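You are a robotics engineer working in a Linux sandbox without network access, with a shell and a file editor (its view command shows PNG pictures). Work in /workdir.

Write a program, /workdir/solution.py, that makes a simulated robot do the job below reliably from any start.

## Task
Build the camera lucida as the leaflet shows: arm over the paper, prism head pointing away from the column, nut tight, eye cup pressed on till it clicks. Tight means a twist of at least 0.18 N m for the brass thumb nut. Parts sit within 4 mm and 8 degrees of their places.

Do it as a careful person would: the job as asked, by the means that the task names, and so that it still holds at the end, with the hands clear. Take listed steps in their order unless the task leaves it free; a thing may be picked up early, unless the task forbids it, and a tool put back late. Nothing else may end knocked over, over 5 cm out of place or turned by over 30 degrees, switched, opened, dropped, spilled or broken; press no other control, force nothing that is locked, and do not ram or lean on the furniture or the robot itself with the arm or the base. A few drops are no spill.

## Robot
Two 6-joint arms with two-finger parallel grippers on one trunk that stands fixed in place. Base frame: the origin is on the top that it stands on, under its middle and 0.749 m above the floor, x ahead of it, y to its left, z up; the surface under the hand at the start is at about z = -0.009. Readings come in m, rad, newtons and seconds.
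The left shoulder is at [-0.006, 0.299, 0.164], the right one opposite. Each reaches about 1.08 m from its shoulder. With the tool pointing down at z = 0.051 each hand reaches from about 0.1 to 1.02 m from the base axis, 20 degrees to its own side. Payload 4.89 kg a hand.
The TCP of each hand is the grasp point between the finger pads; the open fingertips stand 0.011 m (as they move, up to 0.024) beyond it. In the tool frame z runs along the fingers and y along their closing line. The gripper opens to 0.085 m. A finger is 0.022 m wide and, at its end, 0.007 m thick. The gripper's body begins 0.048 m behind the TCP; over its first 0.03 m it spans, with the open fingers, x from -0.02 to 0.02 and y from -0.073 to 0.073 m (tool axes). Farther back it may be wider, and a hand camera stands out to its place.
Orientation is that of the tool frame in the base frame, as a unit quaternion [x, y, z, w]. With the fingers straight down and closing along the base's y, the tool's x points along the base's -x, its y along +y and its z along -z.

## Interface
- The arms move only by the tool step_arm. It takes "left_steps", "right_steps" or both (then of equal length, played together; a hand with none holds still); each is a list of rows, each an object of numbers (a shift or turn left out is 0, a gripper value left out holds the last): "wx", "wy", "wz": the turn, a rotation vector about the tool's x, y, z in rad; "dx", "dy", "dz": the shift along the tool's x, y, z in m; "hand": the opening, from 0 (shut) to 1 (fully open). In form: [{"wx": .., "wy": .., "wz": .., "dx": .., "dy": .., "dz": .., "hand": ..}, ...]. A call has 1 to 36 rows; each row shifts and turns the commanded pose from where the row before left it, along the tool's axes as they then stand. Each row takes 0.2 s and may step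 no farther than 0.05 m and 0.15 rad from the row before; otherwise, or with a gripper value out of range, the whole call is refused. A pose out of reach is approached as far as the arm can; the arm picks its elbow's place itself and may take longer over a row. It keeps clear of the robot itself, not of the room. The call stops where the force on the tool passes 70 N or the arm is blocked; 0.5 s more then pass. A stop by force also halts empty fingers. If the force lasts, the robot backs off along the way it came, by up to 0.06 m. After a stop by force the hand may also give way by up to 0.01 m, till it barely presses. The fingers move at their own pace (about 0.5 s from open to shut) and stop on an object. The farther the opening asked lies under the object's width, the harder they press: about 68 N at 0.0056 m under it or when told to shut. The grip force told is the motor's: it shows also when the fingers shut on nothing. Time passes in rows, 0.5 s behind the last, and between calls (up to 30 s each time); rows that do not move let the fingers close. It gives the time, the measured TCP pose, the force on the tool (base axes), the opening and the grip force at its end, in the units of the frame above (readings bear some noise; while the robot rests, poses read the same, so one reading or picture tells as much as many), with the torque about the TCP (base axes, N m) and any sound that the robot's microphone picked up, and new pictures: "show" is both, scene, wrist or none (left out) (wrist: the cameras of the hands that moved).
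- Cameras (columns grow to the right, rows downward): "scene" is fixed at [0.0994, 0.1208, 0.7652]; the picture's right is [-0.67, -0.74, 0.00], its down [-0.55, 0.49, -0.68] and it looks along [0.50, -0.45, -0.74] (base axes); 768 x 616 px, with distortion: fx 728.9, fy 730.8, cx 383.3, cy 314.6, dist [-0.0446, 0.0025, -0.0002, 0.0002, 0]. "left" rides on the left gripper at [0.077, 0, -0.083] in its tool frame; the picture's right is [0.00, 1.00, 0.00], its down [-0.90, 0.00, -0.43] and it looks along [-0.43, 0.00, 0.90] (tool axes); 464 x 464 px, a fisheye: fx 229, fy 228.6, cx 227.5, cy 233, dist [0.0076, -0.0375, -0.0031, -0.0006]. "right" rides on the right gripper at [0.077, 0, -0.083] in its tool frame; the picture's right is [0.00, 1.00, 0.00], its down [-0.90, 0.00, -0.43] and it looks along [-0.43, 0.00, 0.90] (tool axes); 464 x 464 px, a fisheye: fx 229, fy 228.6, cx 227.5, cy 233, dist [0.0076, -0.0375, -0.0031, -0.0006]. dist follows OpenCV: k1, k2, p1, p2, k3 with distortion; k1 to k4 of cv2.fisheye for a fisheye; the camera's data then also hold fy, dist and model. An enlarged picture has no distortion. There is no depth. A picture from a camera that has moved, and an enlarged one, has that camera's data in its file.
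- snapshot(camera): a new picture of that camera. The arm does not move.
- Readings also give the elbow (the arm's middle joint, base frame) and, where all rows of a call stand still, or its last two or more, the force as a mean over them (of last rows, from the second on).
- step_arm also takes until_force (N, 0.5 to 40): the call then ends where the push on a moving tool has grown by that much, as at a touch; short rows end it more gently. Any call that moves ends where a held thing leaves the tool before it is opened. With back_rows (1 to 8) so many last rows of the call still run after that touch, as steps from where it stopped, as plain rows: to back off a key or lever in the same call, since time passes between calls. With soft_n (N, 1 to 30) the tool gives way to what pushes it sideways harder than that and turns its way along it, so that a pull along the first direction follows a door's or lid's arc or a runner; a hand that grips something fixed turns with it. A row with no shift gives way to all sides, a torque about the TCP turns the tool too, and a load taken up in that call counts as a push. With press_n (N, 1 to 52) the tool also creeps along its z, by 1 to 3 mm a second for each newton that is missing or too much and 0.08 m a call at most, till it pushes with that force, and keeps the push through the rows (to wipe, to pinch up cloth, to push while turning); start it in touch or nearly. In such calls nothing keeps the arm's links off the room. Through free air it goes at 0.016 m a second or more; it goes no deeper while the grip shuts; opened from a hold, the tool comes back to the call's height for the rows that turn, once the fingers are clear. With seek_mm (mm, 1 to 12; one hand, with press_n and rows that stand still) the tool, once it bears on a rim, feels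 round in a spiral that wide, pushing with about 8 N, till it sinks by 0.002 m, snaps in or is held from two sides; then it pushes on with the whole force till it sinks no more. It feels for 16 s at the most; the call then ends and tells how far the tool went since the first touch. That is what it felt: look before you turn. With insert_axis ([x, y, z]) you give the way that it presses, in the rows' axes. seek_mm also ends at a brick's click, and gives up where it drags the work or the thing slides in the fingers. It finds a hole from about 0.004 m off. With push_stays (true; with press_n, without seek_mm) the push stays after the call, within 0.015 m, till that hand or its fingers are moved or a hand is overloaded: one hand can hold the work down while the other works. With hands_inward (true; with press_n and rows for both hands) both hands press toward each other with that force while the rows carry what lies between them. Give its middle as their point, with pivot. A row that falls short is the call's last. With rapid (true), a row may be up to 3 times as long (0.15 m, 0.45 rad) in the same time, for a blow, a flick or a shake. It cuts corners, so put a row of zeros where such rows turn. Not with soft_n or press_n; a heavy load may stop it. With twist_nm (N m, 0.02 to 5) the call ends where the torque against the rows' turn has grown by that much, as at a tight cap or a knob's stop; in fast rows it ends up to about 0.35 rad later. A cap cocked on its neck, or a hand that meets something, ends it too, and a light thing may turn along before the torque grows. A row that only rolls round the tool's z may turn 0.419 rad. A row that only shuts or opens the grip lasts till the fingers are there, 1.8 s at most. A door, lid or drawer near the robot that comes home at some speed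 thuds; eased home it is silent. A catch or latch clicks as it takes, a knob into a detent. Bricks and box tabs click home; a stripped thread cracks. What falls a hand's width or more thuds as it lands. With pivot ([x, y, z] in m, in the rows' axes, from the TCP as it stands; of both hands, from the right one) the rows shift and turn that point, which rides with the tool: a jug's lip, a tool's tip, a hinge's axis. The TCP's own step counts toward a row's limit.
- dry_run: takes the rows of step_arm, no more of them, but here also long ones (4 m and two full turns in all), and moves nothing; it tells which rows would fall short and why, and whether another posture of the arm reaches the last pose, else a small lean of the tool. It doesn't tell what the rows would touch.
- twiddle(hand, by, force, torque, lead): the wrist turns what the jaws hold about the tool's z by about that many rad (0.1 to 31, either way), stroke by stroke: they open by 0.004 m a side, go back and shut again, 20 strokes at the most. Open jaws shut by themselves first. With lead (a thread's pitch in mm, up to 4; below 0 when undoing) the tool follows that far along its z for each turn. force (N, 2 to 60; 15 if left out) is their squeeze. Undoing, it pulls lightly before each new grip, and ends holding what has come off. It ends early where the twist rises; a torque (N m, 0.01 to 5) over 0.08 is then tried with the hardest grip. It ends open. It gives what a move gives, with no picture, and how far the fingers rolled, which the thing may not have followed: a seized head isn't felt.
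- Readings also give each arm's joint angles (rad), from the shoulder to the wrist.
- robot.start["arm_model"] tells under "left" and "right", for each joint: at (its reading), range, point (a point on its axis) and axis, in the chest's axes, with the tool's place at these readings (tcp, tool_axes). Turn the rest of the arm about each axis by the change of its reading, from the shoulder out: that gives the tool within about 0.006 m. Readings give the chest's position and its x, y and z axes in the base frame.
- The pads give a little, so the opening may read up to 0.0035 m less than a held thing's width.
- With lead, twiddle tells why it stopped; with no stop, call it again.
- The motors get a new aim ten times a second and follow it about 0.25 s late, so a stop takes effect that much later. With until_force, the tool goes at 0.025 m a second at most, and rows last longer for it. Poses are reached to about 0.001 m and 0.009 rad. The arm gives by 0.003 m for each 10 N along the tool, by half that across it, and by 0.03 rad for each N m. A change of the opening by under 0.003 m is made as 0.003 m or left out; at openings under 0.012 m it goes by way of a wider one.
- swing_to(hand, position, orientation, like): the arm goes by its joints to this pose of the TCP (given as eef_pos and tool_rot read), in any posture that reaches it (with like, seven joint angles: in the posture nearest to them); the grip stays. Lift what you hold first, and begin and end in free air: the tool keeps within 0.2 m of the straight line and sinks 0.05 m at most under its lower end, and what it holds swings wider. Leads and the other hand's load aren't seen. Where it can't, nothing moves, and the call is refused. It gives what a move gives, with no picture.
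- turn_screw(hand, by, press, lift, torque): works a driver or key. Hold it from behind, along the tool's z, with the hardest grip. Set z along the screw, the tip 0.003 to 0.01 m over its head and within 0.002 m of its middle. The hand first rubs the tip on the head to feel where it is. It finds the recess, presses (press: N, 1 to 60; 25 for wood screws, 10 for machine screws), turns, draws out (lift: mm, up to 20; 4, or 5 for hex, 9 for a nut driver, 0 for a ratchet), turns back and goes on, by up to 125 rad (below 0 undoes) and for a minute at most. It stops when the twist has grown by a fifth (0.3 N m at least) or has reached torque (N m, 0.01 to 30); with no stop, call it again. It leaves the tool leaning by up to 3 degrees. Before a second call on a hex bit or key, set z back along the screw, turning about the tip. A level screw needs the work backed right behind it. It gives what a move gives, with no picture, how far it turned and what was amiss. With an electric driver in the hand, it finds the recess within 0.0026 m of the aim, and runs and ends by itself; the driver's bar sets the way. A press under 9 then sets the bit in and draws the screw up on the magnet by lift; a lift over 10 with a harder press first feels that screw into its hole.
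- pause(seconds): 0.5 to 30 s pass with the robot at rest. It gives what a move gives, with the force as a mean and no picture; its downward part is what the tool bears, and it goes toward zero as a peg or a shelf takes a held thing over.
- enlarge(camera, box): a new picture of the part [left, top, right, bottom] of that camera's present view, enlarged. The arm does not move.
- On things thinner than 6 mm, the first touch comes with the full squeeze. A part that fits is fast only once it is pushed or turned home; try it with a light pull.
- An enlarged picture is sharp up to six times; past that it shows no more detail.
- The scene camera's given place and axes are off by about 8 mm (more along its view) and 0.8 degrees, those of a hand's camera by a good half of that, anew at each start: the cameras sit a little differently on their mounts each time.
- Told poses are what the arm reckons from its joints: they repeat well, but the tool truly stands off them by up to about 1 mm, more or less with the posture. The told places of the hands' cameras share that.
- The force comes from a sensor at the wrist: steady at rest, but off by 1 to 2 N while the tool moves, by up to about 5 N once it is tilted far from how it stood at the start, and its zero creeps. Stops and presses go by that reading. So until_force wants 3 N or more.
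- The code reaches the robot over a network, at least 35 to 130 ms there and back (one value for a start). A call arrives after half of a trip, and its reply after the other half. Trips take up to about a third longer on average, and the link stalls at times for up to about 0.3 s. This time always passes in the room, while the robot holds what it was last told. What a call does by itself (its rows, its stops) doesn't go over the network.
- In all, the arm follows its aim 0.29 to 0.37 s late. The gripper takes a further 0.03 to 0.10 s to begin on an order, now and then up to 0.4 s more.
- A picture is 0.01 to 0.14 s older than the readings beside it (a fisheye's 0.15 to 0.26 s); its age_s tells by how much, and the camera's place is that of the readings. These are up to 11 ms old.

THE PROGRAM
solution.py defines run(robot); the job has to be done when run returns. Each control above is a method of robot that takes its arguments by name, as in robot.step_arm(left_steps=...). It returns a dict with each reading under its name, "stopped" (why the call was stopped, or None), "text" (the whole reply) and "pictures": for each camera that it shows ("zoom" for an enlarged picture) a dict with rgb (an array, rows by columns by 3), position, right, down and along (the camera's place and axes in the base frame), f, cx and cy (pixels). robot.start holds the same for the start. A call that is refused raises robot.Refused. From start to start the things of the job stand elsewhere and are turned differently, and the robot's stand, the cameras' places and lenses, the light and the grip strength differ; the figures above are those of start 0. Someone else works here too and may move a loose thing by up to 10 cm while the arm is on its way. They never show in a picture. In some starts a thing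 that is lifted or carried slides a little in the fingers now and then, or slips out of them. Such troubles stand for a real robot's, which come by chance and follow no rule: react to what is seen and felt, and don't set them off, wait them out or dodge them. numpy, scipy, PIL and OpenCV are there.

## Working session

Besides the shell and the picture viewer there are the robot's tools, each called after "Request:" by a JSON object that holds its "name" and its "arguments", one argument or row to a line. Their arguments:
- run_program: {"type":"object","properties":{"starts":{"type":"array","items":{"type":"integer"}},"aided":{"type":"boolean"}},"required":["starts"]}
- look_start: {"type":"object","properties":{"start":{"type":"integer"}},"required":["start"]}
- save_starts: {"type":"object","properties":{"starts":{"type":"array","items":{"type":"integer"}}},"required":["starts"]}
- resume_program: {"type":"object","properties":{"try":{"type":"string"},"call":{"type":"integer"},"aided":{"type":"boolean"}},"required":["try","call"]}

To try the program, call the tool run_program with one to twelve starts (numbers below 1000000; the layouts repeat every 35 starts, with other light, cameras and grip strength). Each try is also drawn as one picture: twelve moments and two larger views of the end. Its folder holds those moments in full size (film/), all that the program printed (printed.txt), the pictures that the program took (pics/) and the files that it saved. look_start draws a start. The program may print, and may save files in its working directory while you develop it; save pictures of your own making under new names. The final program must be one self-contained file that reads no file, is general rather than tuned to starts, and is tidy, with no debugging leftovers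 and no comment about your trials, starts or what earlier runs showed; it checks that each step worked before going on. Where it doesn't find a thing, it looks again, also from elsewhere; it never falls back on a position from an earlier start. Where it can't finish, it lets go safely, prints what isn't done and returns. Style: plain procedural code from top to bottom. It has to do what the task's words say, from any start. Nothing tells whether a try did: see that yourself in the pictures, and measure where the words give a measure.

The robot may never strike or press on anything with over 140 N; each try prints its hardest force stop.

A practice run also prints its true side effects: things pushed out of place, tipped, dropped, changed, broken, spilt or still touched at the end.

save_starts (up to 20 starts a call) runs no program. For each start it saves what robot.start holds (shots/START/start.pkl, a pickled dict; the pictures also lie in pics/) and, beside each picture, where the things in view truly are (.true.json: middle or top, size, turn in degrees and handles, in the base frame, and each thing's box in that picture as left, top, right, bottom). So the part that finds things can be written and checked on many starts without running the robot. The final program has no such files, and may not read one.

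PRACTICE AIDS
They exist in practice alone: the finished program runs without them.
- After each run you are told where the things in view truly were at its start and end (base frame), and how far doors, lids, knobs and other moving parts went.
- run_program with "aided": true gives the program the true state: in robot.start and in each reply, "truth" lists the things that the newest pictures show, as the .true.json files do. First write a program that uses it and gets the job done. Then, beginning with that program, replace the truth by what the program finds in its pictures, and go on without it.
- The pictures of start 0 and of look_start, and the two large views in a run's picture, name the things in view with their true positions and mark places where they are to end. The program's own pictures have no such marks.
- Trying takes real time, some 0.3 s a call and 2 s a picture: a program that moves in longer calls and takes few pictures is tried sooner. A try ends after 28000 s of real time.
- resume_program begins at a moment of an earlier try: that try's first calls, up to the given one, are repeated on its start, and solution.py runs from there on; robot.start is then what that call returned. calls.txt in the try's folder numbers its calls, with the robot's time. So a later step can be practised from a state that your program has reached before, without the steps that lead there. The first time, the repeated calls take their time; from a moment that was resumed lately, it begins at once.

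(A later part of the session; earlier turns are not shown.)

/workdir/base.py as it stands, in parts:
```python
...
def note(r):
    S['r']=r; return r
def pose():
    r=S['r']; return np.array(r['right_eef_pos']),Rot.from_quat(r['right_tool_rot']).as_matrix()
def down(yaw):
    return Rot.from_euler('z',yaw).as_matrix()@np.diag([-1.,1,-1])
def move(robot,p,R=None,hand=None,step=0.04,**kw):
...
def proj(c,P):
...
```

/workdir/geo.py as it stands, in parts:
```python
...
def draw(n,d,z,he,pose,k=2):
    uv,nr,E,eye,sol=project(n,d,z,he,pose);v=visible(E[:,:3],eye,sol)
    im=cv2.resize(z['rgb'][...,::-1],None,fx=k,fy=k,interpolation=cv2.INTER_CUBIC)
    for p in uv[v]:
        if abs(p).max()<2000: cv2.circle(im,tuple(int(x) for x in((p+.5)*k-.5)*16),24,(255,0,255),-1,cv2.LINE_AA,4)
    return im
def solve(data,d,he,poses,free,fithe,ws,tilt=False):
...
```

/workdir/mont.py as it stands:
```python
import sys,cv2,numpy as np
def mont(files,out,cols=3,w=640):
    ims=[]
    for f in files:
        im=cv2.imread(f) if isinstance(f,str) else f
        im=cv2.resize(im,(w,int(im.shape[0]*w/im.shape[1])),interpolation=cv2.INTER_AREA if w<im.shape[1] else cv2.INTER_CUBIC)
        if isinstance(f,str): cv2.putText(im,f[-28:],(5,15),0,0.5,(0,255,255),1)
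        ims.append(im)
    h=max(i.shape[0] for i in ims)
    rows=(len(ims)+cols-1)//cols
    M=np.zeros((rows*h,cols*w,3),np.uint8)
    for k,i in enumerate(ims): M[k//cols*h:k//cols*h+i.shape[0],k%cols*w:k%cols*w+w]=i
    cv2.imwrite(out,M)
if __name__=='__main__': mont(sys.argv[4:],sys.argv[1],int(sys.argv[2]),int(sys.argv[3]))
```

View /workdir/m1.png

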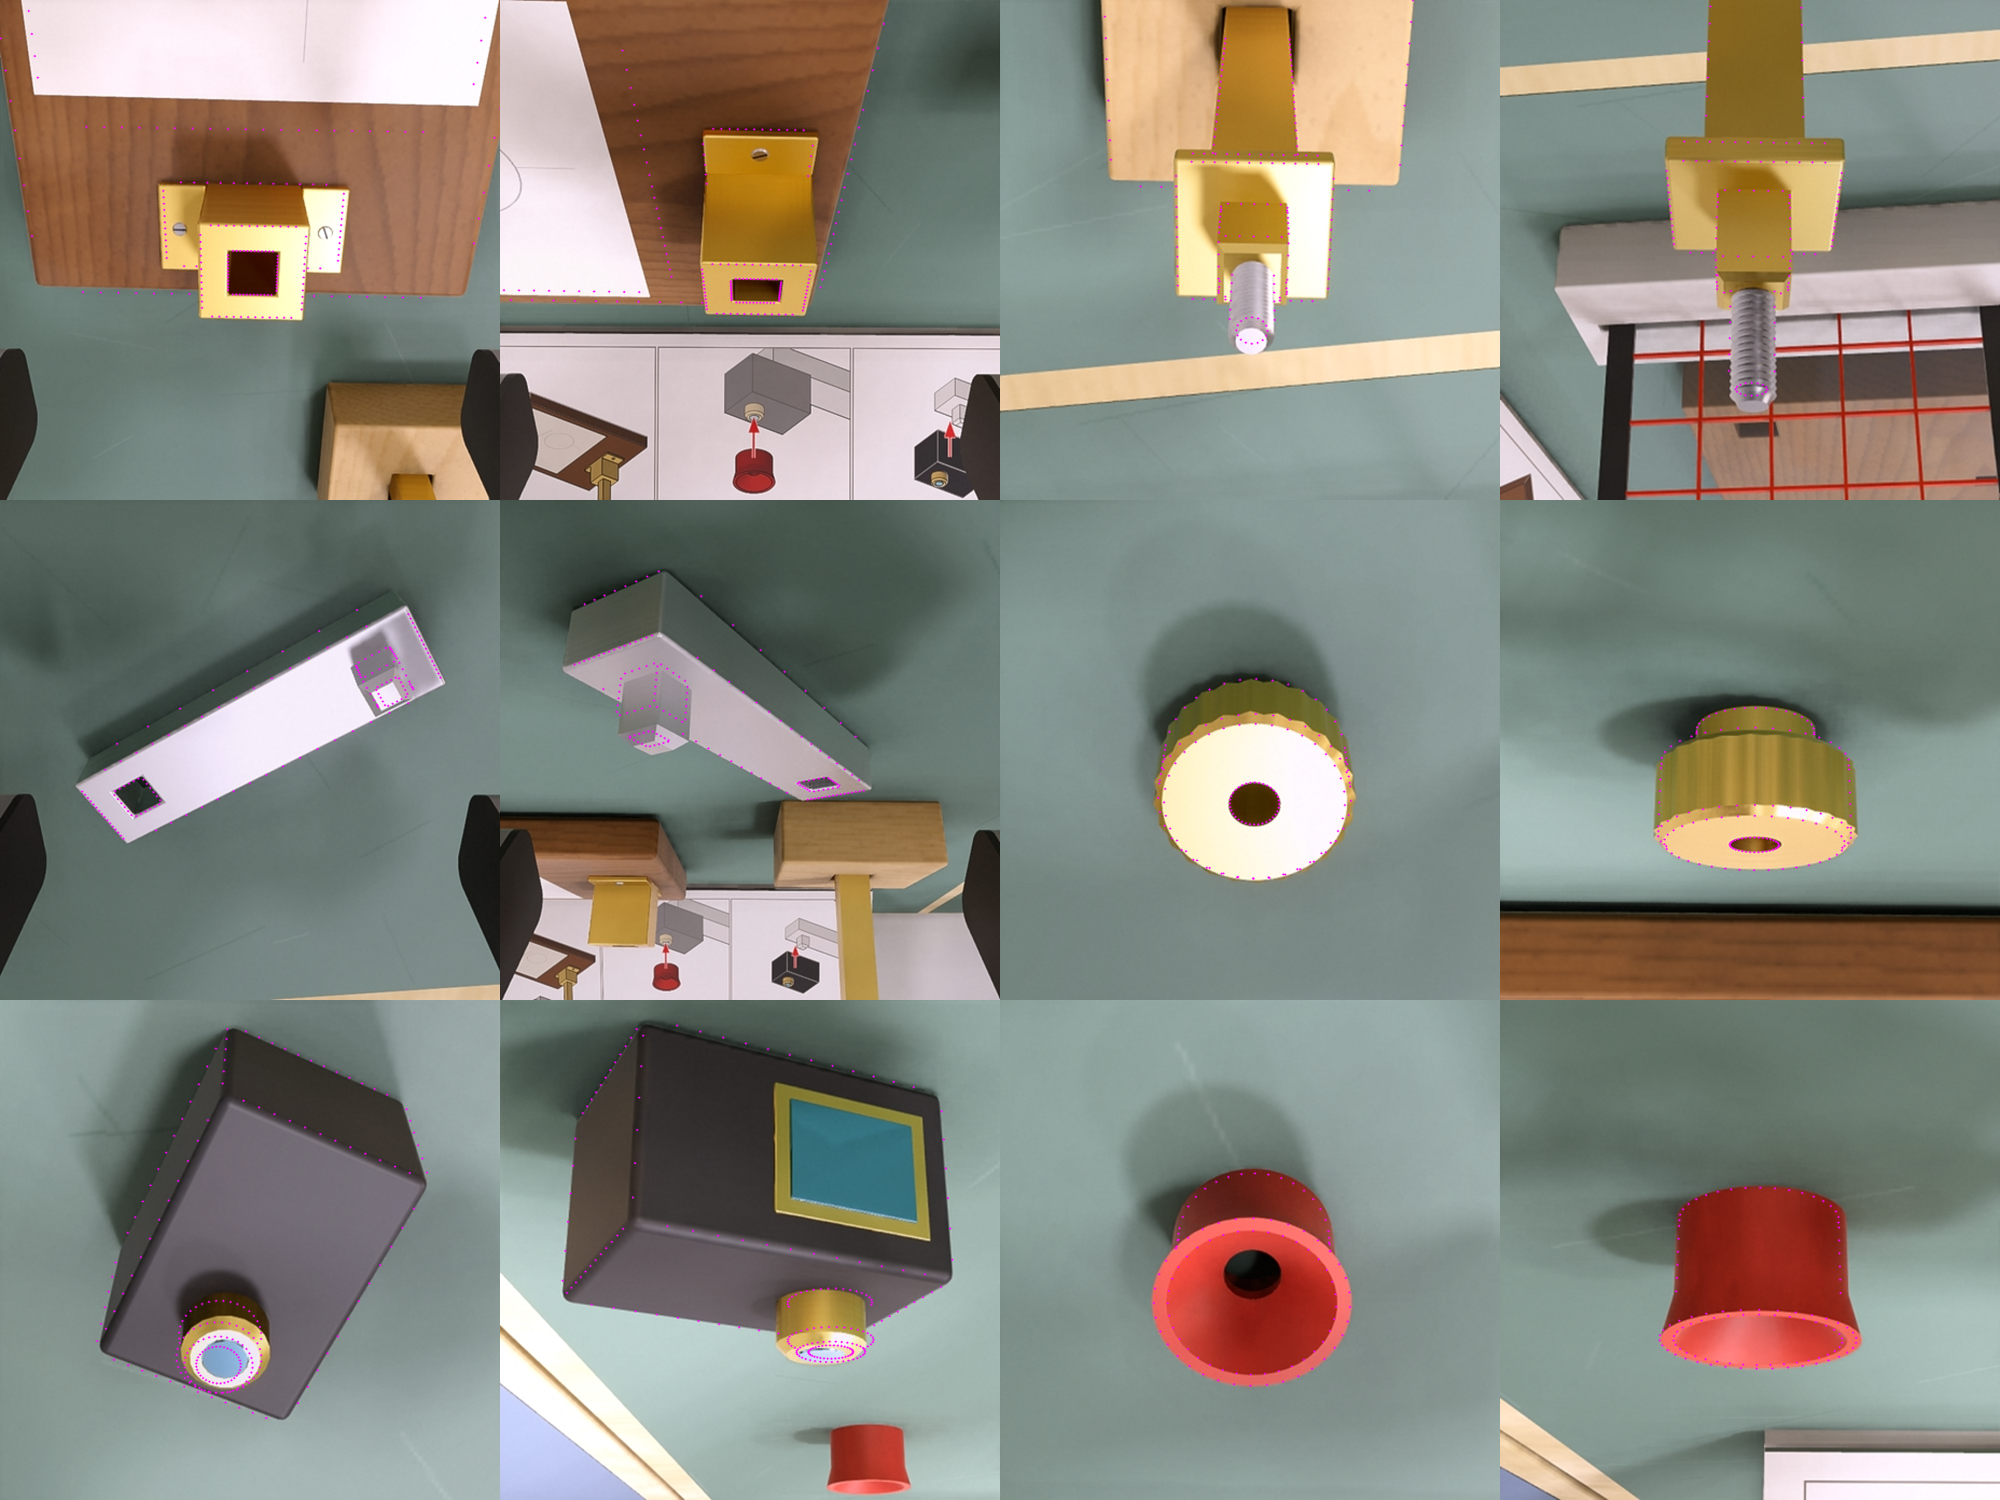

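```bash
cd /workdir; cat > g2.py <<'E'
from geo import *
data=pickle.load(open('runs/005_start0/cal0.pkl','rb'))
d,he,P=pickle.load(open('g1.pkl','rb'))
d.update(p_x0=39,p_y=66,c_z3=118,c_z4=134.3,a_px=74,a_pz=24,a_pa=4.3,pl_y=30.5,s_a=14.8,e_ex=10.5,h_z=21)
P['socket'][3]=np.radians(178)*1000
free=[k for k in d if k not in('b_x1','p_x1','s_z','c_z4','n_z3','u_z2','e_z2','a_pz2')]
d,he,P=solve(data,d,he,P,free,True,[12,10,8,6,5,4,3,3]);print(he);print(P);print({k:round(float(v),2) for k,v in d.items()})
pickle.dump((d,he,P),open('g2.pkl','wb'))
mont([draw(n,d,data[n][i][0],he,P[n]) for n in P for i in(0,4)],'m1.png',4,500)
for n in P:
    _,h,p=solve(data,d,he,{n:P[n]},[],True,[4,3,3]);print(n,h,p[n])
E
time python3 g2.py
```

```text
socket 0.34; socket 0.38; socket 0.23; socket 0.32; socket 0.52; socket 0.24; socket 0.36; brass col 0.73; brass col 0.64; brass col 0.32; brass col 0.44; brass col 0.82; brass col 0.46; brass col 0.42; prism arm 0.76; prism arm 0.34; prism arm 0.21; prism arm 0.32; prism arm 0.49; brass thu 0.60; brass thu 0.41; brass thu 0.47; brass thu 0.45; brass thu 0.37; prism hea 0.39; prism hea 0.68; prism hea 0.55; prism hea 0.35; prism hea 0.67; eye cup 0.25; eye cup 0.56; eye cup 0.43; eye cup 1.03; eye cup 0.99; 
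[ 0.89   0.141  6.14   0.283 -7.351  1.173]
{'socket': array([ 589.299, -395.229,   -8.912, 3112.004,   -0.148,    0.323]), 'brass column': array([ 701.404, -332.705,   -4.816, 3122.709,   -1.067,   -0.364]), 'prism arm': array([ 677.966, -238.197,   -8.362, 2112.136,    0.382,    0.343]), 'brass thumb nut': array([ 470.188, -227.472,   -8.427,   -1.313,   -0.057,   -0.032]), 'prism head': array([ 292.677, -211.916,   -8.31 , -434.756,   -0.765,   -1.077]), 'eye cup': array([ 324.205, -407.675,   -8.583,   -9.842,   -0.298,   -0.062])}
{'b_x0': -24.86, 'b_x1': 187.0, 'b_y': 74.2, 'b_t': 19.39, 'p_x0': 41.02, 'p_x1': 178.0, 'p_y': 65.5, 'pl_x': 14.89, 'pl_y': 29.83, 'pl_z': 22.64, 's_a': 14.88, 's_z': 52.0, 's_h': 6.8, 'c_a': 6.57, 'c_z1': 102.3, 'c_f': 11.12, 'c_z2': 105.79, 'c_t': 4.71, 'c_z3': 118.28, 'c_r': 2.77, 'c_rt': 1.89, 'c_z4': 134.3, 'h_a': 32.71, 'h_z': 20.99, 'a_x0': -12.99, 'a_x1': 86.96, 'a_y': 12.03, 'a_z': 13.31, 'a_h': 4.9, 'a_px': 73.15, 'a_pa': 4.7, 'a_pz': 24.87, 'a_pt': 2.65, 'a_pz2': 27.0, 'n_r1': 7.67, 'n_z1': 5.52, 'n_r2': 12.2, 'n_z2': 13.92, 'n_r3': 11.25, 'n_z3': 15.0, 'n_h': 3.1, 'e_x': 20.39, 'e_y': 13.77, 'e_z': 25.16, 'e_ex': 9.34, 'e_r': 5.58, 'e_z1': 31.15, 'e_r2': 4.39, 'e_z2': 32.5, 'e_r3': 2.89, 'u_r': 10.71, 'u_z1': 11.0, 'u_r2': 12.18, 'u_z2': 16.0, 'u_r3': 10.42, 'u_h': 3.6, 'u_hz': 9.0, 'p_z': 20.98}
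socket 0.30; socket 0.40; socket 0.30; socket 0.32; socket 0.56; socket 0.20; socket 0.27; 
socket [ 1.085 -0.183  6.221 -1.597 -8.468  1.732] [ 589.321 -395.237   -8.921 3111.698   -0.214    0.331]
brass col 0.42; brass col 0.42; brass col 0.23; brass col 0.31; brass col 1.55; brass col 0.46; brass col 0.33; 
brass column [ 1.221  0.126  6.185  0.453 -8.959  1.243] [ 701.433 -332.753   -4.902 3121.153   -1.28    -0.443]
prism arm 0.33; prism arm 0.16; prism arm 0.39; prism arm 0.24; prism arm 0.53; 
prism arm [  0.346   0.566   5.694   2.48   -3.707 -10.26 ] [ 678.38  -237.988   -8.104 2124.414    0.378    0.35 ]
brass thu 0.56; brass thu 0.37; brass thu 0.55; brass thu 0.39; brass thu 0.30; 
brass thumb nut [ 0.471 -0.109  6.312 -1.17  -4.925 -3.239] [ 470.184 -227.478   -8.527   -1.199   -0.07    -0.03 ]
prism hea 0.43; prism hea 0.46; prism hea 0.46; prism hea 0.56; prism hea 0.52; 
prism head [ 1.092  0.814  5.908  4.021 -8.336  8.101] [ 292.686 -211.918   -8.049 -443.294   -0.784   -1.115]
eye cup 0.36; eye cup 0.31; eye cup 0.17; eye cup 1.29; eye cup 0.59; 
eye cup [ -1.455   0.452   5.901   2.066   6.387 -24.817] [ 324.226 -407.676   -8.453   -9.807   -0.319   -0.05 ]
real	0m13.159s
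user	0m13.994s
sys	0m0.200s
```

View /workdir/m1.png

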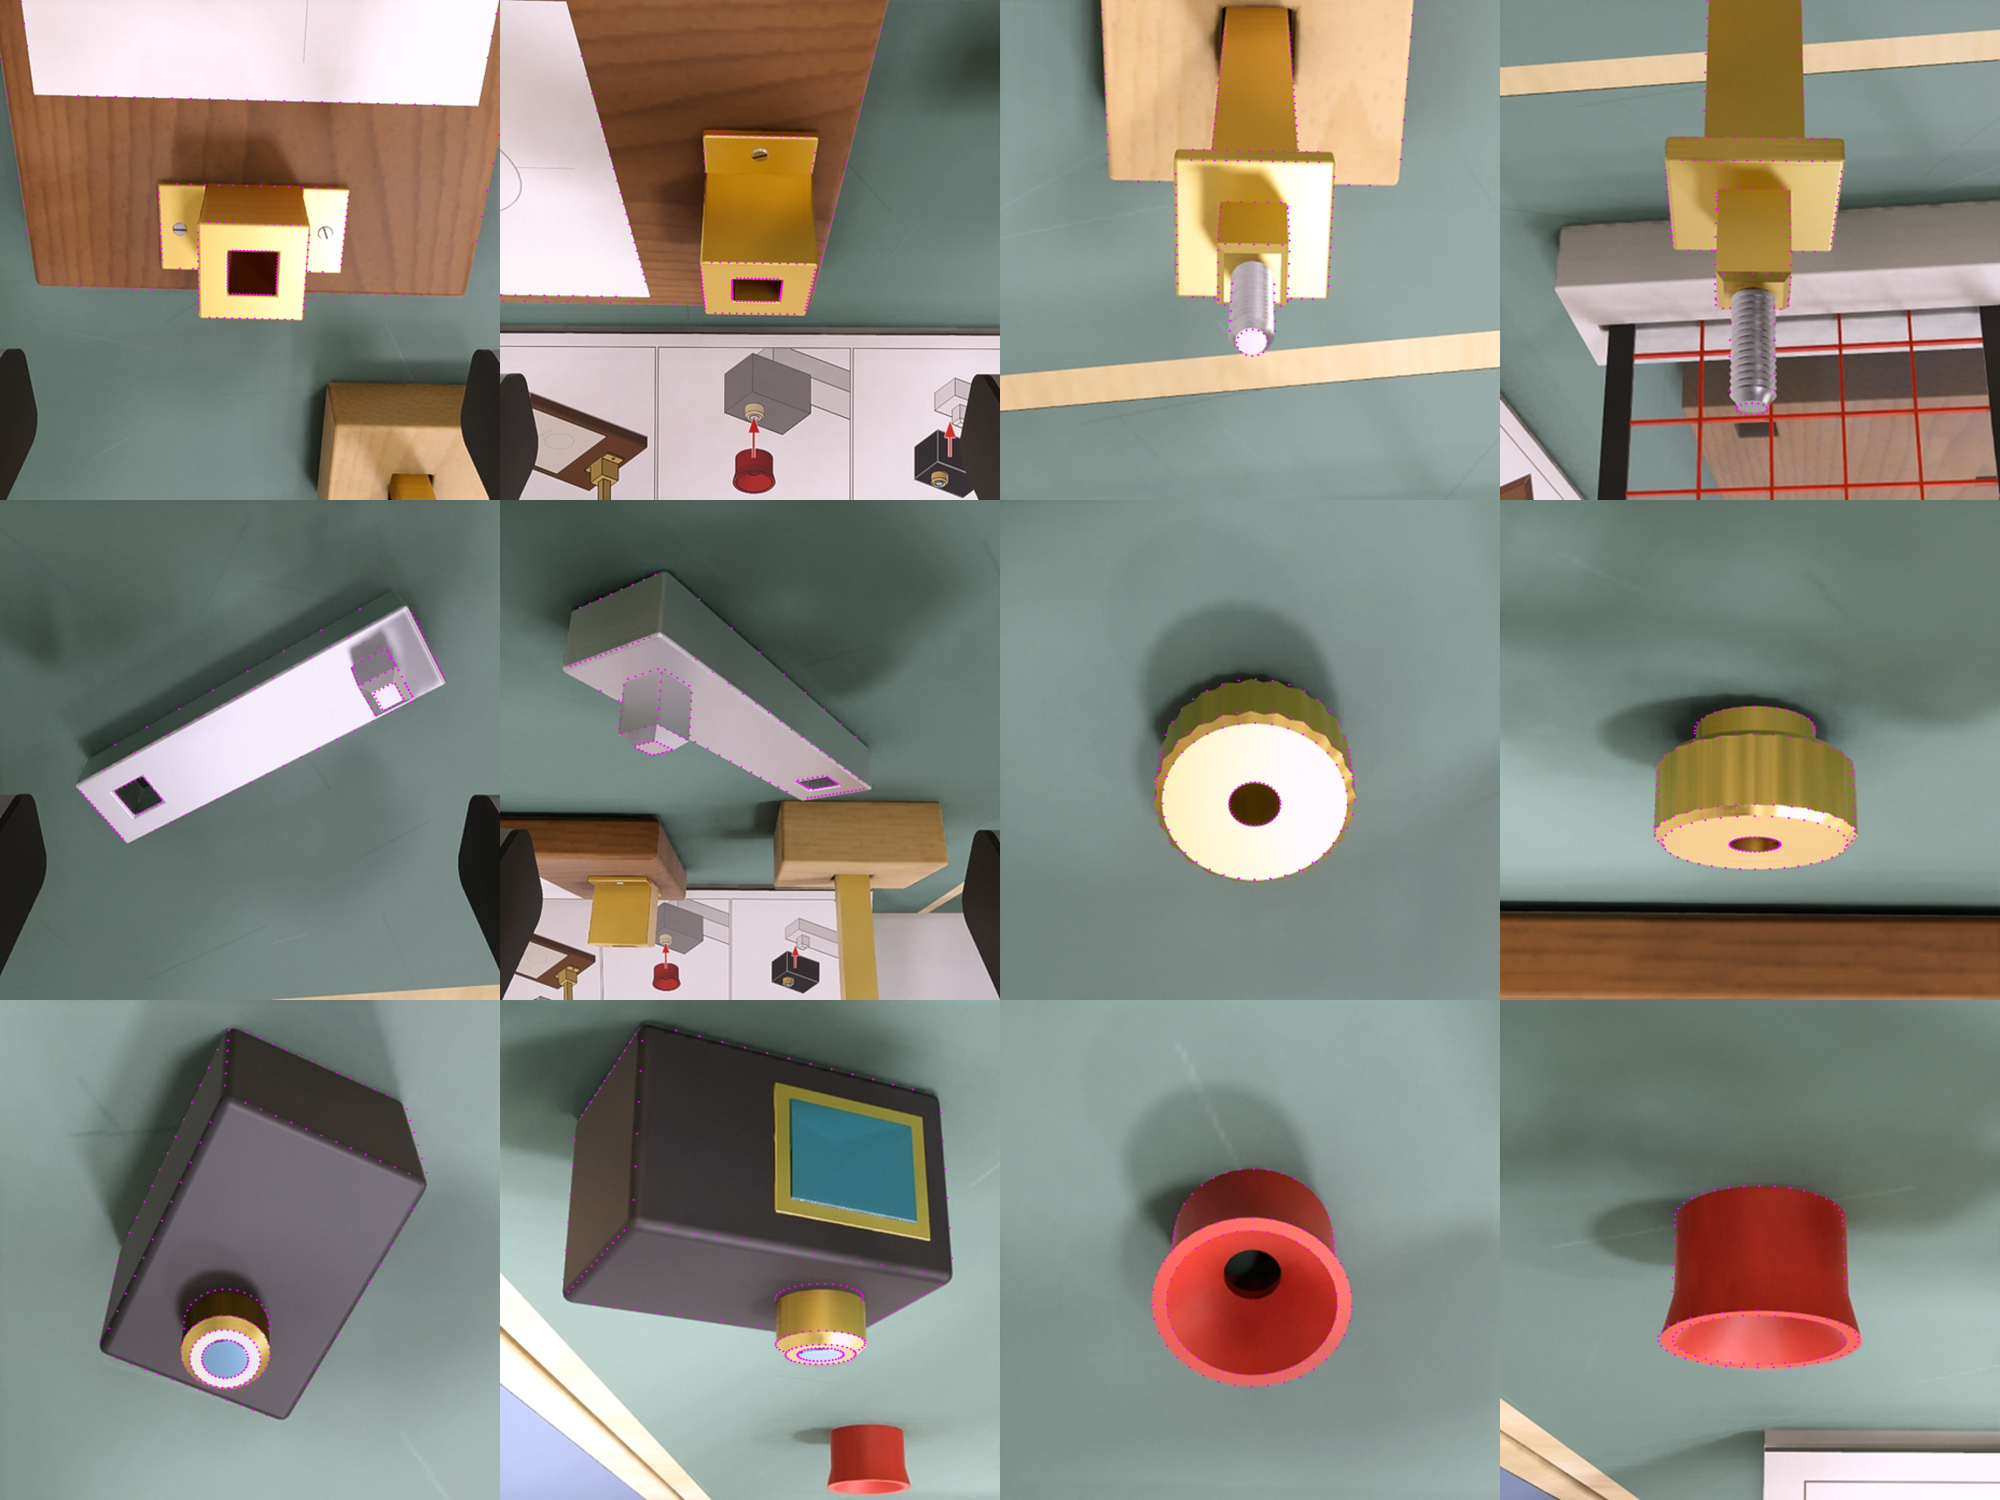

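```bash
cd /workdir; cat base.py > solution.py; cat >> solution.py <<'E'
def run(robot):
    note(robot.start)
    T={t['name']:t for t in robot.start['truth']}
    d=np.array([0.45,0.40,0.35])-robot.start['left_eef_pos']
    note(robot.step_arm(left_steps=[dict(dx=-d[0]/14,dy=d[1]/14,dz=-d[2]/14)]*14))
    p,_=pose(); move(robot,[p[0],p[1],max(p[2],0.35)]); move(robot,[0.55,-0.35,0.35])
    out=dict(wide=[],zoom={})
    for x in (0.55,0.38,0.72):
        move(robot,[x,-0.35,0.28],down(0))
        r=note(robot.step_arm(right_steps=[{}],show='wrist'))
        if 'right' not in r['pictures']: r=robot.snapshot(camera='right')
        c=r['pictures']['right']; out['wide'].append(c)
        for t in r['truth']:
            if t['name'] in T and t['centre']!=T[t['name']]['centre'] and 'black' not in t['name']: print('moved',t,T[t['name']])
            T[t['name']]=t
        for n in ['brass column','lucida board','prism arm','brass thumb nut','prism head','eye cup']:
            if n in T and n not in out['zoom'] and (abs(T[n]['centre'][0]-x+0.05)<0.11 or x==0.38 and T[n]['centre'][0]<0.4 or x==0.72):
                u,v=proj(c,T[n]['centre'])[0]; h={'lucida board':105,'prism arm':50,'brass column':55}.get(n,39)
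                u,v=np.clip([u,v],h,464-h)
                out['zoom'][n]=robot.enlarge(camera='right',box=[int(u-h),int(v-h),int(u+h),int(v+h)])['pictures']['zoom']
    out['T']=T
    pickle.dump(out,open('survey.pkl','wb'))
E
```

```text
(no output)
```

Request:
{"name": "run_program", "arguments": {
  "starts": [0,1,2,3,4,5,6,7,8,9,10,11],
  "aided": true
}}

```text
start 0: the program ran to its end; ended at 16 s after 15 calls; force stops 0; side effects: none; picture: runs/006_start0/film.png
truly, at the start (base frame, m): lucida board middle [0.508, -0.392, 0.017], turned 178.0 degrees; brass column middle [0.701, -0.332, 0.062], turned 179.0 degrees; prism arm middle [0.659, -0.206, 0.004], turned 121.0 degrees; prism head middle [0.293, -0.212, 0.007], turned -25.0 degrees; brass thumb nut middle [0.47, -0.227, -0.002], turned -43.0 degrees; eye cup middle [0.324, -0.407, -0.001], turned 43.0 degrees; leaflet middle [0.537, -0.627, 0.125], turned 180.0 degrees; column holder middle [0.701, -0.332, 0.004], turned 179.0 degrees
truly, at the end (base frame, m): lucida board middle [0.508, -0.392, 0.017], turned 178.0 degrees; brass column middle [0.701, -0.332, 0.062], turned 179.0 degrees; prism arm middle [0.659, -0.206, 0.004], turned 121.0 degrees; prism head middle [0.293, -0.212, 0.007], turned -25.0 degrees; brass thumb nut middle [0.47, -0.227, -0.002], turned -43.0 degrees; eye cup middle [0.324, -0.407, -0.001], turned 43.0 degrees; column holder middle [0.701, -0.332, 0.004], turned 179.0 degrees; grid pane middle [0.905, -0.317, 0.048], turned -84.0 degrees; pane holder middle [0.903, -0.317, 0.003], turned -174.0 degrees; black thumb nut middle [0.853, -0.182, -0.002], turned -174.0 degrees; black thumb nut middle [0.919, -0.185, -0.002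], turned -174.0 degrees; leaflet middle [0.537, -0.627, 0.125], turned 180.0 degrees

start 1: the program ran to its end; ended at 17 s after 15 calls; force stops 0; side effects: none; picture: runs/006_start1/film.png
truly, at the start (base frame, m): lucida board middle [0.457, -0.489, 0.021], turned 176.0 degrees; brass column middle [0.663, -0.578, 0.069], turned 147.0 degrees; prism arm middle [0.614, -0.347, 0.008], turned -103.0 degrees; prism head middle [0.252, -0.262, 0.011], turned -152.0 degrees; brass thumb nut middle [0.243, -0.561, 0.001], turned -179.0 degrees; eye cup middle [0.504, -0.35, 0.002], turned -72.0 degrees; leaflet middle [0.451, -0.75, 0.124], turned 174.0 degrees
truly, at the end (base frame, m): lucida board middle [0.457, -0.489, 0.021], turned 176.0 degrees; brass column middle [0.663, -0.578, 0.069], turned 147.0 degrees; prism arm middle [0.614, -0.347, 0.008], turned -103.0 degrees; prism head middle [0.252, -0.262, 0.011], turned -152.0 degrees; brass thumb nut middle [0.243, -0.561, 0.001], turned -179.0 degrees; eye cup middle [0.504, -0.35, 0.002], turned -72.0 degrees; black thumb nut middle [0.817, -0.378, 0.001], turned 173.0 degrees; grid pane middle [0.836, -0.521, 0.049], turned -97.0 degrees; black thumb nut middle [0.88, -0.396, 0.001], turned 173.0 degrees; pane holder middle [0.834, -0.521, 0.005], turned 173.0 degrees; column holder middle [0.663, -0.578, 0.007], turned 147.0 degrees; top rail middle [1.026, -0.399, 0.001], turned 175.0 degrees; grid frame base middle [1.01, -0.523, 0.005], turned 173.0 degrees

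start 2: the program ran to its end; ended at 19 s after 15 calls; force stops 0; side effects: none; picture: runs/006_start2/film.png
truly, at the start (base frame, m): lucida board middle [0.464, -0.479, 0.023], turned 169.0 degrees; brass column middle [0.651, -0.563, 0.071], turned -171.0 degrees; prism arm middle [0.544, -0.267, 0.01], turned 55.0 degrees; prism head middle [0.306, -0.397, 0.013], turned 105.0 degrees; brass thumb nut middle [0.641, -0.392, 0.003], turned -161.0 degrees; eye cup middle [0.291, -0.472, 0.004], turned 107.0 degrees; leaflet middle [0.464, -0.731, 0.13], turned -180.0 degrees
truly, at the end (base frame, m): lucida board middle [0.464, -0.479, 0.023], turned 169.0 degrees; brass column middle [0.651, -0.563, 0.071], turned -171.0 degrees; prism arm middle [0.544, -0.267, 0.01], turned 55.0 degrees; prism head middle [0.306, -0.397, 0.013], turned 105.0 degrees; brass thumb nut middle [0.641, -0.392, 0.003], turned -161.0 degrees; eye cup middle [0.291, -0.472, 0.004], turned 107.0 degrees; black thumb nut middle [0.822, -0.352, 0.003], turned 173.0 degrees; grid pane middle [0.843, -0.495, 0.054], turned -97.0 degrees; black thumb nut middle [0.885, -0.369, 0.003], turned 173.0 degrees; pane holder middle [0.841, -0.495, 0.008], turned 173.0 degrees; column holder middle [0.651, -0.563, 0.009], turned -171.0 degrees; top rail middle [1.031, -0.371, 0.003], turned 175.0 degrees; grid frame base middle [1.017, -0.495, 0.007], turned 173.0 degrees

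start 3: the program ran to its end; ended at 16 s after 15 calls; force stops 0; side effects: none; picture: runs/006_start3/film.png
truly, at the start (base frame, m): lucida board middle [0.566, -0.324, 0.02], turned 17.0 degrees; brass column middle [0.763, -0.289, 0.066], turned -178.0 degrees; prism arm middle [0.541, -0.125, 0.007], turned -122.0 degrees; prism head middle [0.388, -0.346, 0.01], turned 42.0 degrees; brass thumb nut middle [0.399, -0.423, 0.001], turned -54.0 degrees; eye cup middle [0.364, -0.255, 0.001], turned 76.0 degrees; leaflet middle [0.592, -0.547, 0.134], turned -170.0 degrees
truly, at the end (base frame, m): lucida board middle [0.566, -0.324, 0.02], turned 17.0 degrees; brass column middle [0.763, -0.289, 0.066], turned -178.0 degrees; prism arm middle [0.541, -0.125, 0.007], turned -122.0 degrees; prism head middle [0.388, -0.346, 0.01], turned 42.0 degrees; brass thumb nut middle [0.399, -0.423, 0.001], turned -54.0 degrees; eye cup middle [0.364, -0.255, 0.001], turned 76.0 degrees; column holder middle [0.763, -0.289, 0.006], turned -178.0 degrees; leaflet middle [0.592, -0.547, 0.134], turned -170.0 degrees; grid pane middle [0.939, -0.265, 0.05], turned -81.0 degrees; pane holder middle [0.938, -0.265, 0.005], turned -171.0 degrees; black thumb nut middle [0.881, -0.133, 0.001], turned -171.0 degrees; black thumb nut middle [0.947, -0.132, 0.001], turned -171.0 degrees

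start 4: the program ran to its end; ended at 16 s after 15 calls; force stops 0; side effects: none; picture: runs/006_start4/film.png
truly, at the start (base frame, m): lucida board middle [0.414, -0.398, 0.018], turned -17.0 degrees; brass column middle [0.68, -0.554, 0.066], turned 168.0 degrees; prism arm middle [0.733, -0.412, 0.005], turned -110.0 degrees; prism head middle [0.257, -0.247, 0.008], turned -90.0 degrees; brass thumb nut middle [0.244, -0.359, -0.002], turned 40.0 degrees; eye cup middle [0.269, -0.307, -0.001], turned -152.0 degrees; leaflet middle [0.377, -0.704, 0.128], turned 166.0 degrees; column holder middle [0.68, -0.554, 0.004], turned 168.0 degrees; grid pane middle [0.829, -0.528, 0.046], turned -99.0 degrees
truly, at the end (base frame, m): lucida board middle [0.414, -0.398, 0.018], turned -17.0 degrees; brass column middle [0.68, -0.554, 0.066], turned 168.0 degrees; prism arm middle [0.733, -0.412, 0.005], turned -110.0 degrees; prism head middle [0.257, -0.247, 0.008], turned -90.0 degrees; brass thumb nut middle [0.244, -0.359, -0.002], turned 40.0 degrees; eye cup middle [0.269, -0.307, -0.001], turned -152.0 degrees; black thumb nut middle [0.816, -0.384, -0.002], turned 171.0 degrees; grid pane middle [0.829, -0.528, 0.046], turned -99.0 degrees; black thumb nut middle [0.878, -0.405, -0.002], turned 171.0 degrees; column holder middle [0.68, -0.554, 0.004], turned 168.0 degrees; pane holder middle [0.827, -0.528, 0.002], turned 171.0 degrees; top rail middle [1.024, -0.414, -0.002], turned 173.0 degrees; grid frame base middle [1.003, -0.537, 0.002], turned 171.0 degrees

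start 5: the program ran to its end; ended at 16 s after 15 calls; force stops 0; side effects: none; picture: runs/006_start5/film.png
truly, at the start (base frame, m): lucida board middle [0.47, -0.448, 0.018], turned 174.0 degrees; brass column middle [0.664, -0.481, 0.064], turned 157.0 degrees; prism arm middle [0.62, -0.331, 0.005], turned 12.0 degrees; prism head middle [0.509, -0.324, 0.008], turned 88.0 degrees; brass thumb nut middle [0.627, -0.403, -0.001], turned 18.0 degrees; eye cup middle [0.25, -0.338, 0.0], turned 24.0 degrees; leaflet middle [0.414, -0.695, 0.119], turned 163.0 degrees; column holder middle [0.664, -0.481, 0.005], turned 157.0 degrees; grid pane middle [0.844, -0.51, 0.053], turned -100.0 degrees; pane holder middle [0.842, -0.509, 0.004], turned 170.0 degrees; black thumb nut middle [0.831, -0.366, -0.001], turned 170.0 degrees
truly, at the end (base frame, m): lucida board middle [0.47, -0.448, 0.018], turned 174.0 degrees; brass column middle [0.664, -0.481, 0.064], turned 157.0 degrees; prism arm middle [0.62, -0.331, 0.005], turned 12.0 degrees; prism head middle [0.509, -0.324, 0.008], turned 88.0 degrees; brass thumb nut middle [0.627, -0.403, -0.001], turned 18.0 degrees; eye cup middle [0.25, -0.338, 0.0], turned 24.0 degrees; black thumb nut middle [0.831, -0.366, -0.001], turned 170.0 degrees; grid pane middle [0.844, -0.51, 0.053], turned -100.0 degrees; column holder middle [0.664, -0.481, 0.005], turned 157.0 degrees; black thumb nut middle [0.894, -0.386, -0.001], turned 170.0 degrees; pane holder middle [0.842, -0.509, 0.004], turned 170.0 degrees; top rail middle [1.039, -0.396, -0.001], turned 172.0 degrees; grid frame base middle [1.018, -0.519, 0.004], turned 170.0 degrees

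start 6: the program ran to its end; ended at 15 s after 15 calls; force stops 0; side effects: none; picture: runs/006_start6/film.png
truly, at the start (base frame, m): lucida board middle [0.304, -0.37, 0.021], turned 94.0 degrees; brass column middle [0.546, -0.398, 0.068], turned -162.0 degrees; prism arm middle [0.66, -0.325, 0.008], turned 132.0 degrees; prism head middle [0.556, -0.291, 0.011], turned 139.0 degrees; brass thumb nut middle [0.443, -0.418, 0.002], turned -29.0 degrees; eye cup middle [0.185, -0.333, 0.003], turned 34.0 degrees; leaflet middle [0.429, -0.696, 0.136], turned -176.0 degrees; column holder middle [0.546, -0.398, 0.008], turned -162.0 degrees; grid pane middle [0.784, -0.451, 0.049], turned -92.0 degrees; pane holder middle [0.783, -0.451, 0.006], turned 178.0 degrees; black thumb nut middle [0.753, -0.309, 0.002], turned 178.0 degrees
truly, at the end (base frame, m): lucida board middle [0.304, -0.37, 0.021], turned 94.0 degrees; brass column middle [0.546, -0.398, 0.068], turned -162.0 degrees; prism arm middle [0.66, -0.325, 0.008], turned 132.0 degrees; prism head middle [0.556, -0.291, 0.011], turned 139.0 degrees; brass thumb nut middle [0.443, -0.418, 0.002], turned -29.0 degrees; eye cup middle [0.185, -0.333, 0.003], turned 34.0 degrees; grid pane middle [0.784, -0.451, 0.049], turned -92.0 degrees; black thumb nut middle [0.753, -0.309, 0.002], turned 178.0 degrees; black thumb nut middle [0.818, -0.322, 0.002], turned 178.0 degrees; pane holder middle [0.783, -0.451, 0.006], turned 178.0 degrees; column holder middle [0.546, -0.398, 0.008], turned -162.0 degrees; top rail middle [0.963, -0.313, 0.002], turned 180.0 degrees; grid frame base middle [0.958, -0.437, 0.006], turned 178.0 degrees; leaflet middle [0.948, -0.691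, 0.136], turned 178.0 degrees
moved {'name': 'leaflet', 'centre': [0.948, -0.691, 0.136], 'size': [0.446, 0.205, 0.282], 'yaw': 178.0, 'tilt': 0, 'foot_top_z': [-0.005, 0.277]} {'name': 'leaflet', 'centre': [0.429, -0.696, 0.136], 'size': [0.446, 0.205, 0.282], 'yaw': -176.0, 'tilt': 0, 'foot_top_z': [-0.005, 0.277]}

start 7: the program ran to its end; ended at 15 s after 15 calls; force stops 0; side effects: none; picture: runs/006_start7/film.png
truly, at the start (base frame, m): lucida board middle [0.582, -0.329, 0.024], turned -166.0 degrees; brass column middle [0.773, -0.23, 0.072], turned -168.0 degrees; prism arm middle [0.778, -0.103, 0.01], turned -97.0 degrees; prism head middle [0.315, -0.166, 0.013], turned 29.0 degrees; brass thumb nut middle [0.551, -0.163, 0.004], turned -29.0 degrees; eye cup middle [0.629, -0.151, 0.005], turned -111.0 degrees; leaflet middle [0.539, -0.547, 0.12], turned -169.0 degrees
truly, at the end (base frame, m): lucida board middle [0.582, -0.329, 0.024], turned -166.0 degrees; brass column middle [0.773, -0.23, 0.072], turned -168.0 degrees; prism arm middle [0.778, -0.103, 0.01], turned -97.0 degrees; prism head middle [0.315, -0.166, 0.013], turned 29.0 degrees; brass thumb nut middle [0.551, -0.163, 0.004], turned -29.0 degrees; eye cup middle [0.629, -0.151, 0.005], turned -111.0 degrees; column holder middle [0.773, -0.23, 0.01], turned -168.0 degrees; grid pane middle [0.932, -0.26, 0.051], turned -80.0 degrees; leaflet middle [0.539, -0.547, 0.12], turned -169.0 degrees; pane holder middle [0.93, -0.26, 0.008], turned -170.0 degrees; black thumb nut middle [0.873, -0.128, 0.004], turned -170.0 degrees; black thumb nut middle [0.939, -0.127, 0.004], turned -170.0 degrees

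start 8: the program ran to its end; ended at 15 s after 15 calls; force stops 0; side effects: none; picture: runs/006_start8/film.png
truly, at the start (base frame, m): lucida board middle [0.565, -0.353, 0.018], turned -168.0 degrees; brass column middle [0.766, -0.26, 0.066], turned 168.0 degrees; prism arm middle [0.566, -0.195, 0.005], turned 171.0 degrees; prism head middle [0.417, -0.17, 0.008], turned 109.0 degrees; brass thumb nut middle [0.32, -0.361, -0.001], turned -123.0 degrees; eye cup middle [0.357, -0.123, -0.001], turned -4.0 degrees; leaflet middle [0.595, -0.58, 0.129], turned -167.0 degrees; column holder middle [0.766, -0.26, 0.004], turned 168.0 degrees
truly, at the end (base frame, m): lucida board middle [0.565, -0.353, 0.018], turned -168.0 degrees; brass column middle [0.766, -0.26, 0.066], turned 168.0 degrees; prism arm middle [0.566, -0.195, 0.005], turned 171.0 degrees; prism head middle [0.417, -0.17, 0.008], turned 109.0 degrees; brass thumb nut middle [0.32, -0.361, -0.001], turned -123.0 degrees; eye cup middle [0.357, -0.123, -0.001], turned -4.0 degrees; column holder middle [0.766, -0.26, 0.004], turned 168.0 degrees; grid pane middle [0.909, -0.27, 0.05], turned -81.0 degrees; leaflet middle [0.595, -0.58, 0.129], turned -167.0 degrees; pane holder middle [0.907, -0.271, 0.003], turned -171.0 degrees; black thumb nut middle [0.851, -0.138, -0.001], turned -171.0 degrees; black thumb nut middle [0.917, -0.138, -0.001], turned -171.0 degrees

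start 9: the program ran to its end; ended at 19 s after 15 calls; force stops 0; side effects: none; picture: runs/006_start9/film.png
truly, at the start (base frame, m): lucida board middle [0.385, -0.522, 0.018], turned -17.0 degrees; brass column middle [0.554, -0.615, 0.063], turned -166.0 degrees; prism arm middle [0.642, -0.354, 0.006], turned 168.0 degrees; prism head middle [0.198, -0.446, 0.008], turned -72.0 degrees; brass thumb nut middle [0.444, -0.383, 0.0], turned 97.0 degrees; eye cup middle [0.519, -0.388, 0.0], turned 68.0 degrees; leaflet middle [0.377, -0.79, 0.136], turned 158.0 degrees
truly, at the end (base frame, m): lucida board middle [0.385, -0.522, 0.018], turned -17.0 degrees; brass column middle [0.554, -0.615, 0.063], turned -166.0 degrees; prism arm middle [0.642, -0.354, 0.006], turned 168.0 degrees; prism head middle [0.198, -0.446, 0.008], turned -72.0 degrees; brass thumb nut middle [0.444, -0.383, 0.0], turned 97.0 degrees; eye cup middle [0.519, -0.388, 0.0], turned 68.0 degrees; black thumb nut middle [0.757, -0.454, 0.0], turned 167.0 degrees; black thumb nut middle [0.818, -0.477, 0.0], turned 167.0 degrees; grid pane middle [0.763, -0.598, 0.049], turned -103.0 degrees; pane holder middle [0.761, -0.598, 0.004], turned 167.0 degrees; top rail middle [0.963, -0.494, 0.0], turned 169.0 degrees; column holder middle [0.554, -0.615, 0.005], turned -166.0 degrees; grid frame base middle [0.936, -0.616, 0.002], turned 167.0 degrees

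start 10: the program ran to its end; ended at 15 s after 15 calls; force stops 0; side effects: none; picture: runs/006_start10/film.png
truly, at the start (base frame, m): lucida board middle [0.582, -0.32, 0.026], turned -83.0 degrees; brass column middle [0.746, -0.352, 0.073], turned 161.0 degrees; prism arm middle [0.757, -0.177, 0.014], turned -155.0 degrees; prism head middle [0.338, -0.237, 0.016], turned 52.0 degrees; brass thumb nut middle [0.609, -0.143, 0.007], turned 175.0 degrees; eye cup middle [0.438, -0.264, 0.008], turned 95.0 degrees; leaflet middle [0.55, -0.565, 0.139], turned -176.0 degrees
truly, at the end (base frame, m): lucida board middle [0.582, -0.32, 0.026], turned -83.0 degrees; brass column middle [0.746, -0.352, 0.073], turned 161.0 degrees; prism arm middle [0.757, -0.177, 0.014], turned -155.0 degrees; prism head middle [0.338, -0.237, 0.016], turned 52.0 degrees; brass thumb nut middle [0.609, -0.143, 0.007], turned 175.0 degrees; eye cup middle [0.438, -0.264, 0.008], turned 95.0 degrees; column holder middle [0.746, -0.352, 0.013], turned 161.0 degrees; grid pane middle [0.913, -0.314, 0.061], turned -83.0 degrees; leaflet middle [0.55, -0.565, 0.139], turned -176.0 degrees; pane holder middle [0.911, -0.314, 0.012], turned -173.0 degrees; black thumb nut middle [0.859, -0.179, 0.007], turned -173.0 degrees; black thumb nut middle [0.925, -0.182, 0.007], turned -173.0 degrees

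start 11: the program ran to its end; ended at 15 s after 15 calls; force stops 0; side effects: none; picture: runs/006_start11/film.png
truly, at the start (base frame, m): lucida board middle [0.529, -0.33, 0.024], turned -162.0 degrees; brass column middle [0.699, -0.238, 0.069], turned -149.0 degrees; prism arm middle [0.646, -0.13, 0.011], turned -110.0 degrees; prism head middle [0.553, -0.174, 0.014], turned 68.0 degrees; brass thumb nut middle [0.805, -0.29, 0.005], turned 73.0 degrees; eye cup middle [0.481, -0.162, 0.005], turned 175.0 degrees; leaflet middle [0.661, -0.56, 0.13], turned -176.0 degrees; column holder middle [0.699, -0.238, 0.01], turned -149.0 degrees
truly, at the end (base frame, m): lucida board middle [0.529, -0.33, 0.024], turned -162.0 degrees; brass column middle [0.699, -0.238, 0.069], turned -149.0 degrees; prism arm middle [0.646, -0.13, 0.011], turned -110.0 degrees; prism head middle [0.553, -0.174, 0.014], turned 68.0 degrees; brass thumb nut middle [0.805, -0.29, 0.005], turned 73.0 degrees; eye cup middle [0.481, -0.162, 0.005], turned 175.0 degrees; leaflet middle [0.661, -0.56, 0.13], turned -176.0 degrees; column holder middle [0.699, -0.238, 0.01], turned -149.0 degrees; grid pane middle [0.941, -0.222, 0.058], turned -78.0 degrees; pane holder middle [0.938, -0.223, 0.01], turned -168.0 degrees; black thumb nut middle [0.874, -0.094, 0.005], turned -168.0 degrees; black thumb nut middle [0.94, -0.089, 0.005], turned -168.0 degrees
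```

```bash
cd /workdir; ls runs
```

```text
003_start0
004_start0
005_start0
006_start0
006_start1
006_start10
006_start11
006_start2
006_start3
006_start4
006_start5
006_start6
006_start7
006_start8
006_start9
```

```bash
cd /workdir; cat > t2.py <<'E'
import pickle
from mont import mont
D=[pickle.load(open(f'runs/006_start{s}/survey.pkl','rb')) for s in range(12)]
mont([D[s]['wide'][k]['rgb'][...,::-1].copy() for s,k in[(1,0),(2,0),(4,0),(5,0),(6,0),(7,0),(9,0),(11,0),(6,1),(9,1),(7,2),(11,2)]],'m1.png',4,464)
mont([D[s]['zoom'][n]['rgb'][...,::-1].copy() for n in ['brass column','prism arm','brass thumb nut','prism head'] for s in (2,4,5,6,7,8,9,11)],'m2.png',8,232)
E
python3 t2.py
```

```text
(no output)
```

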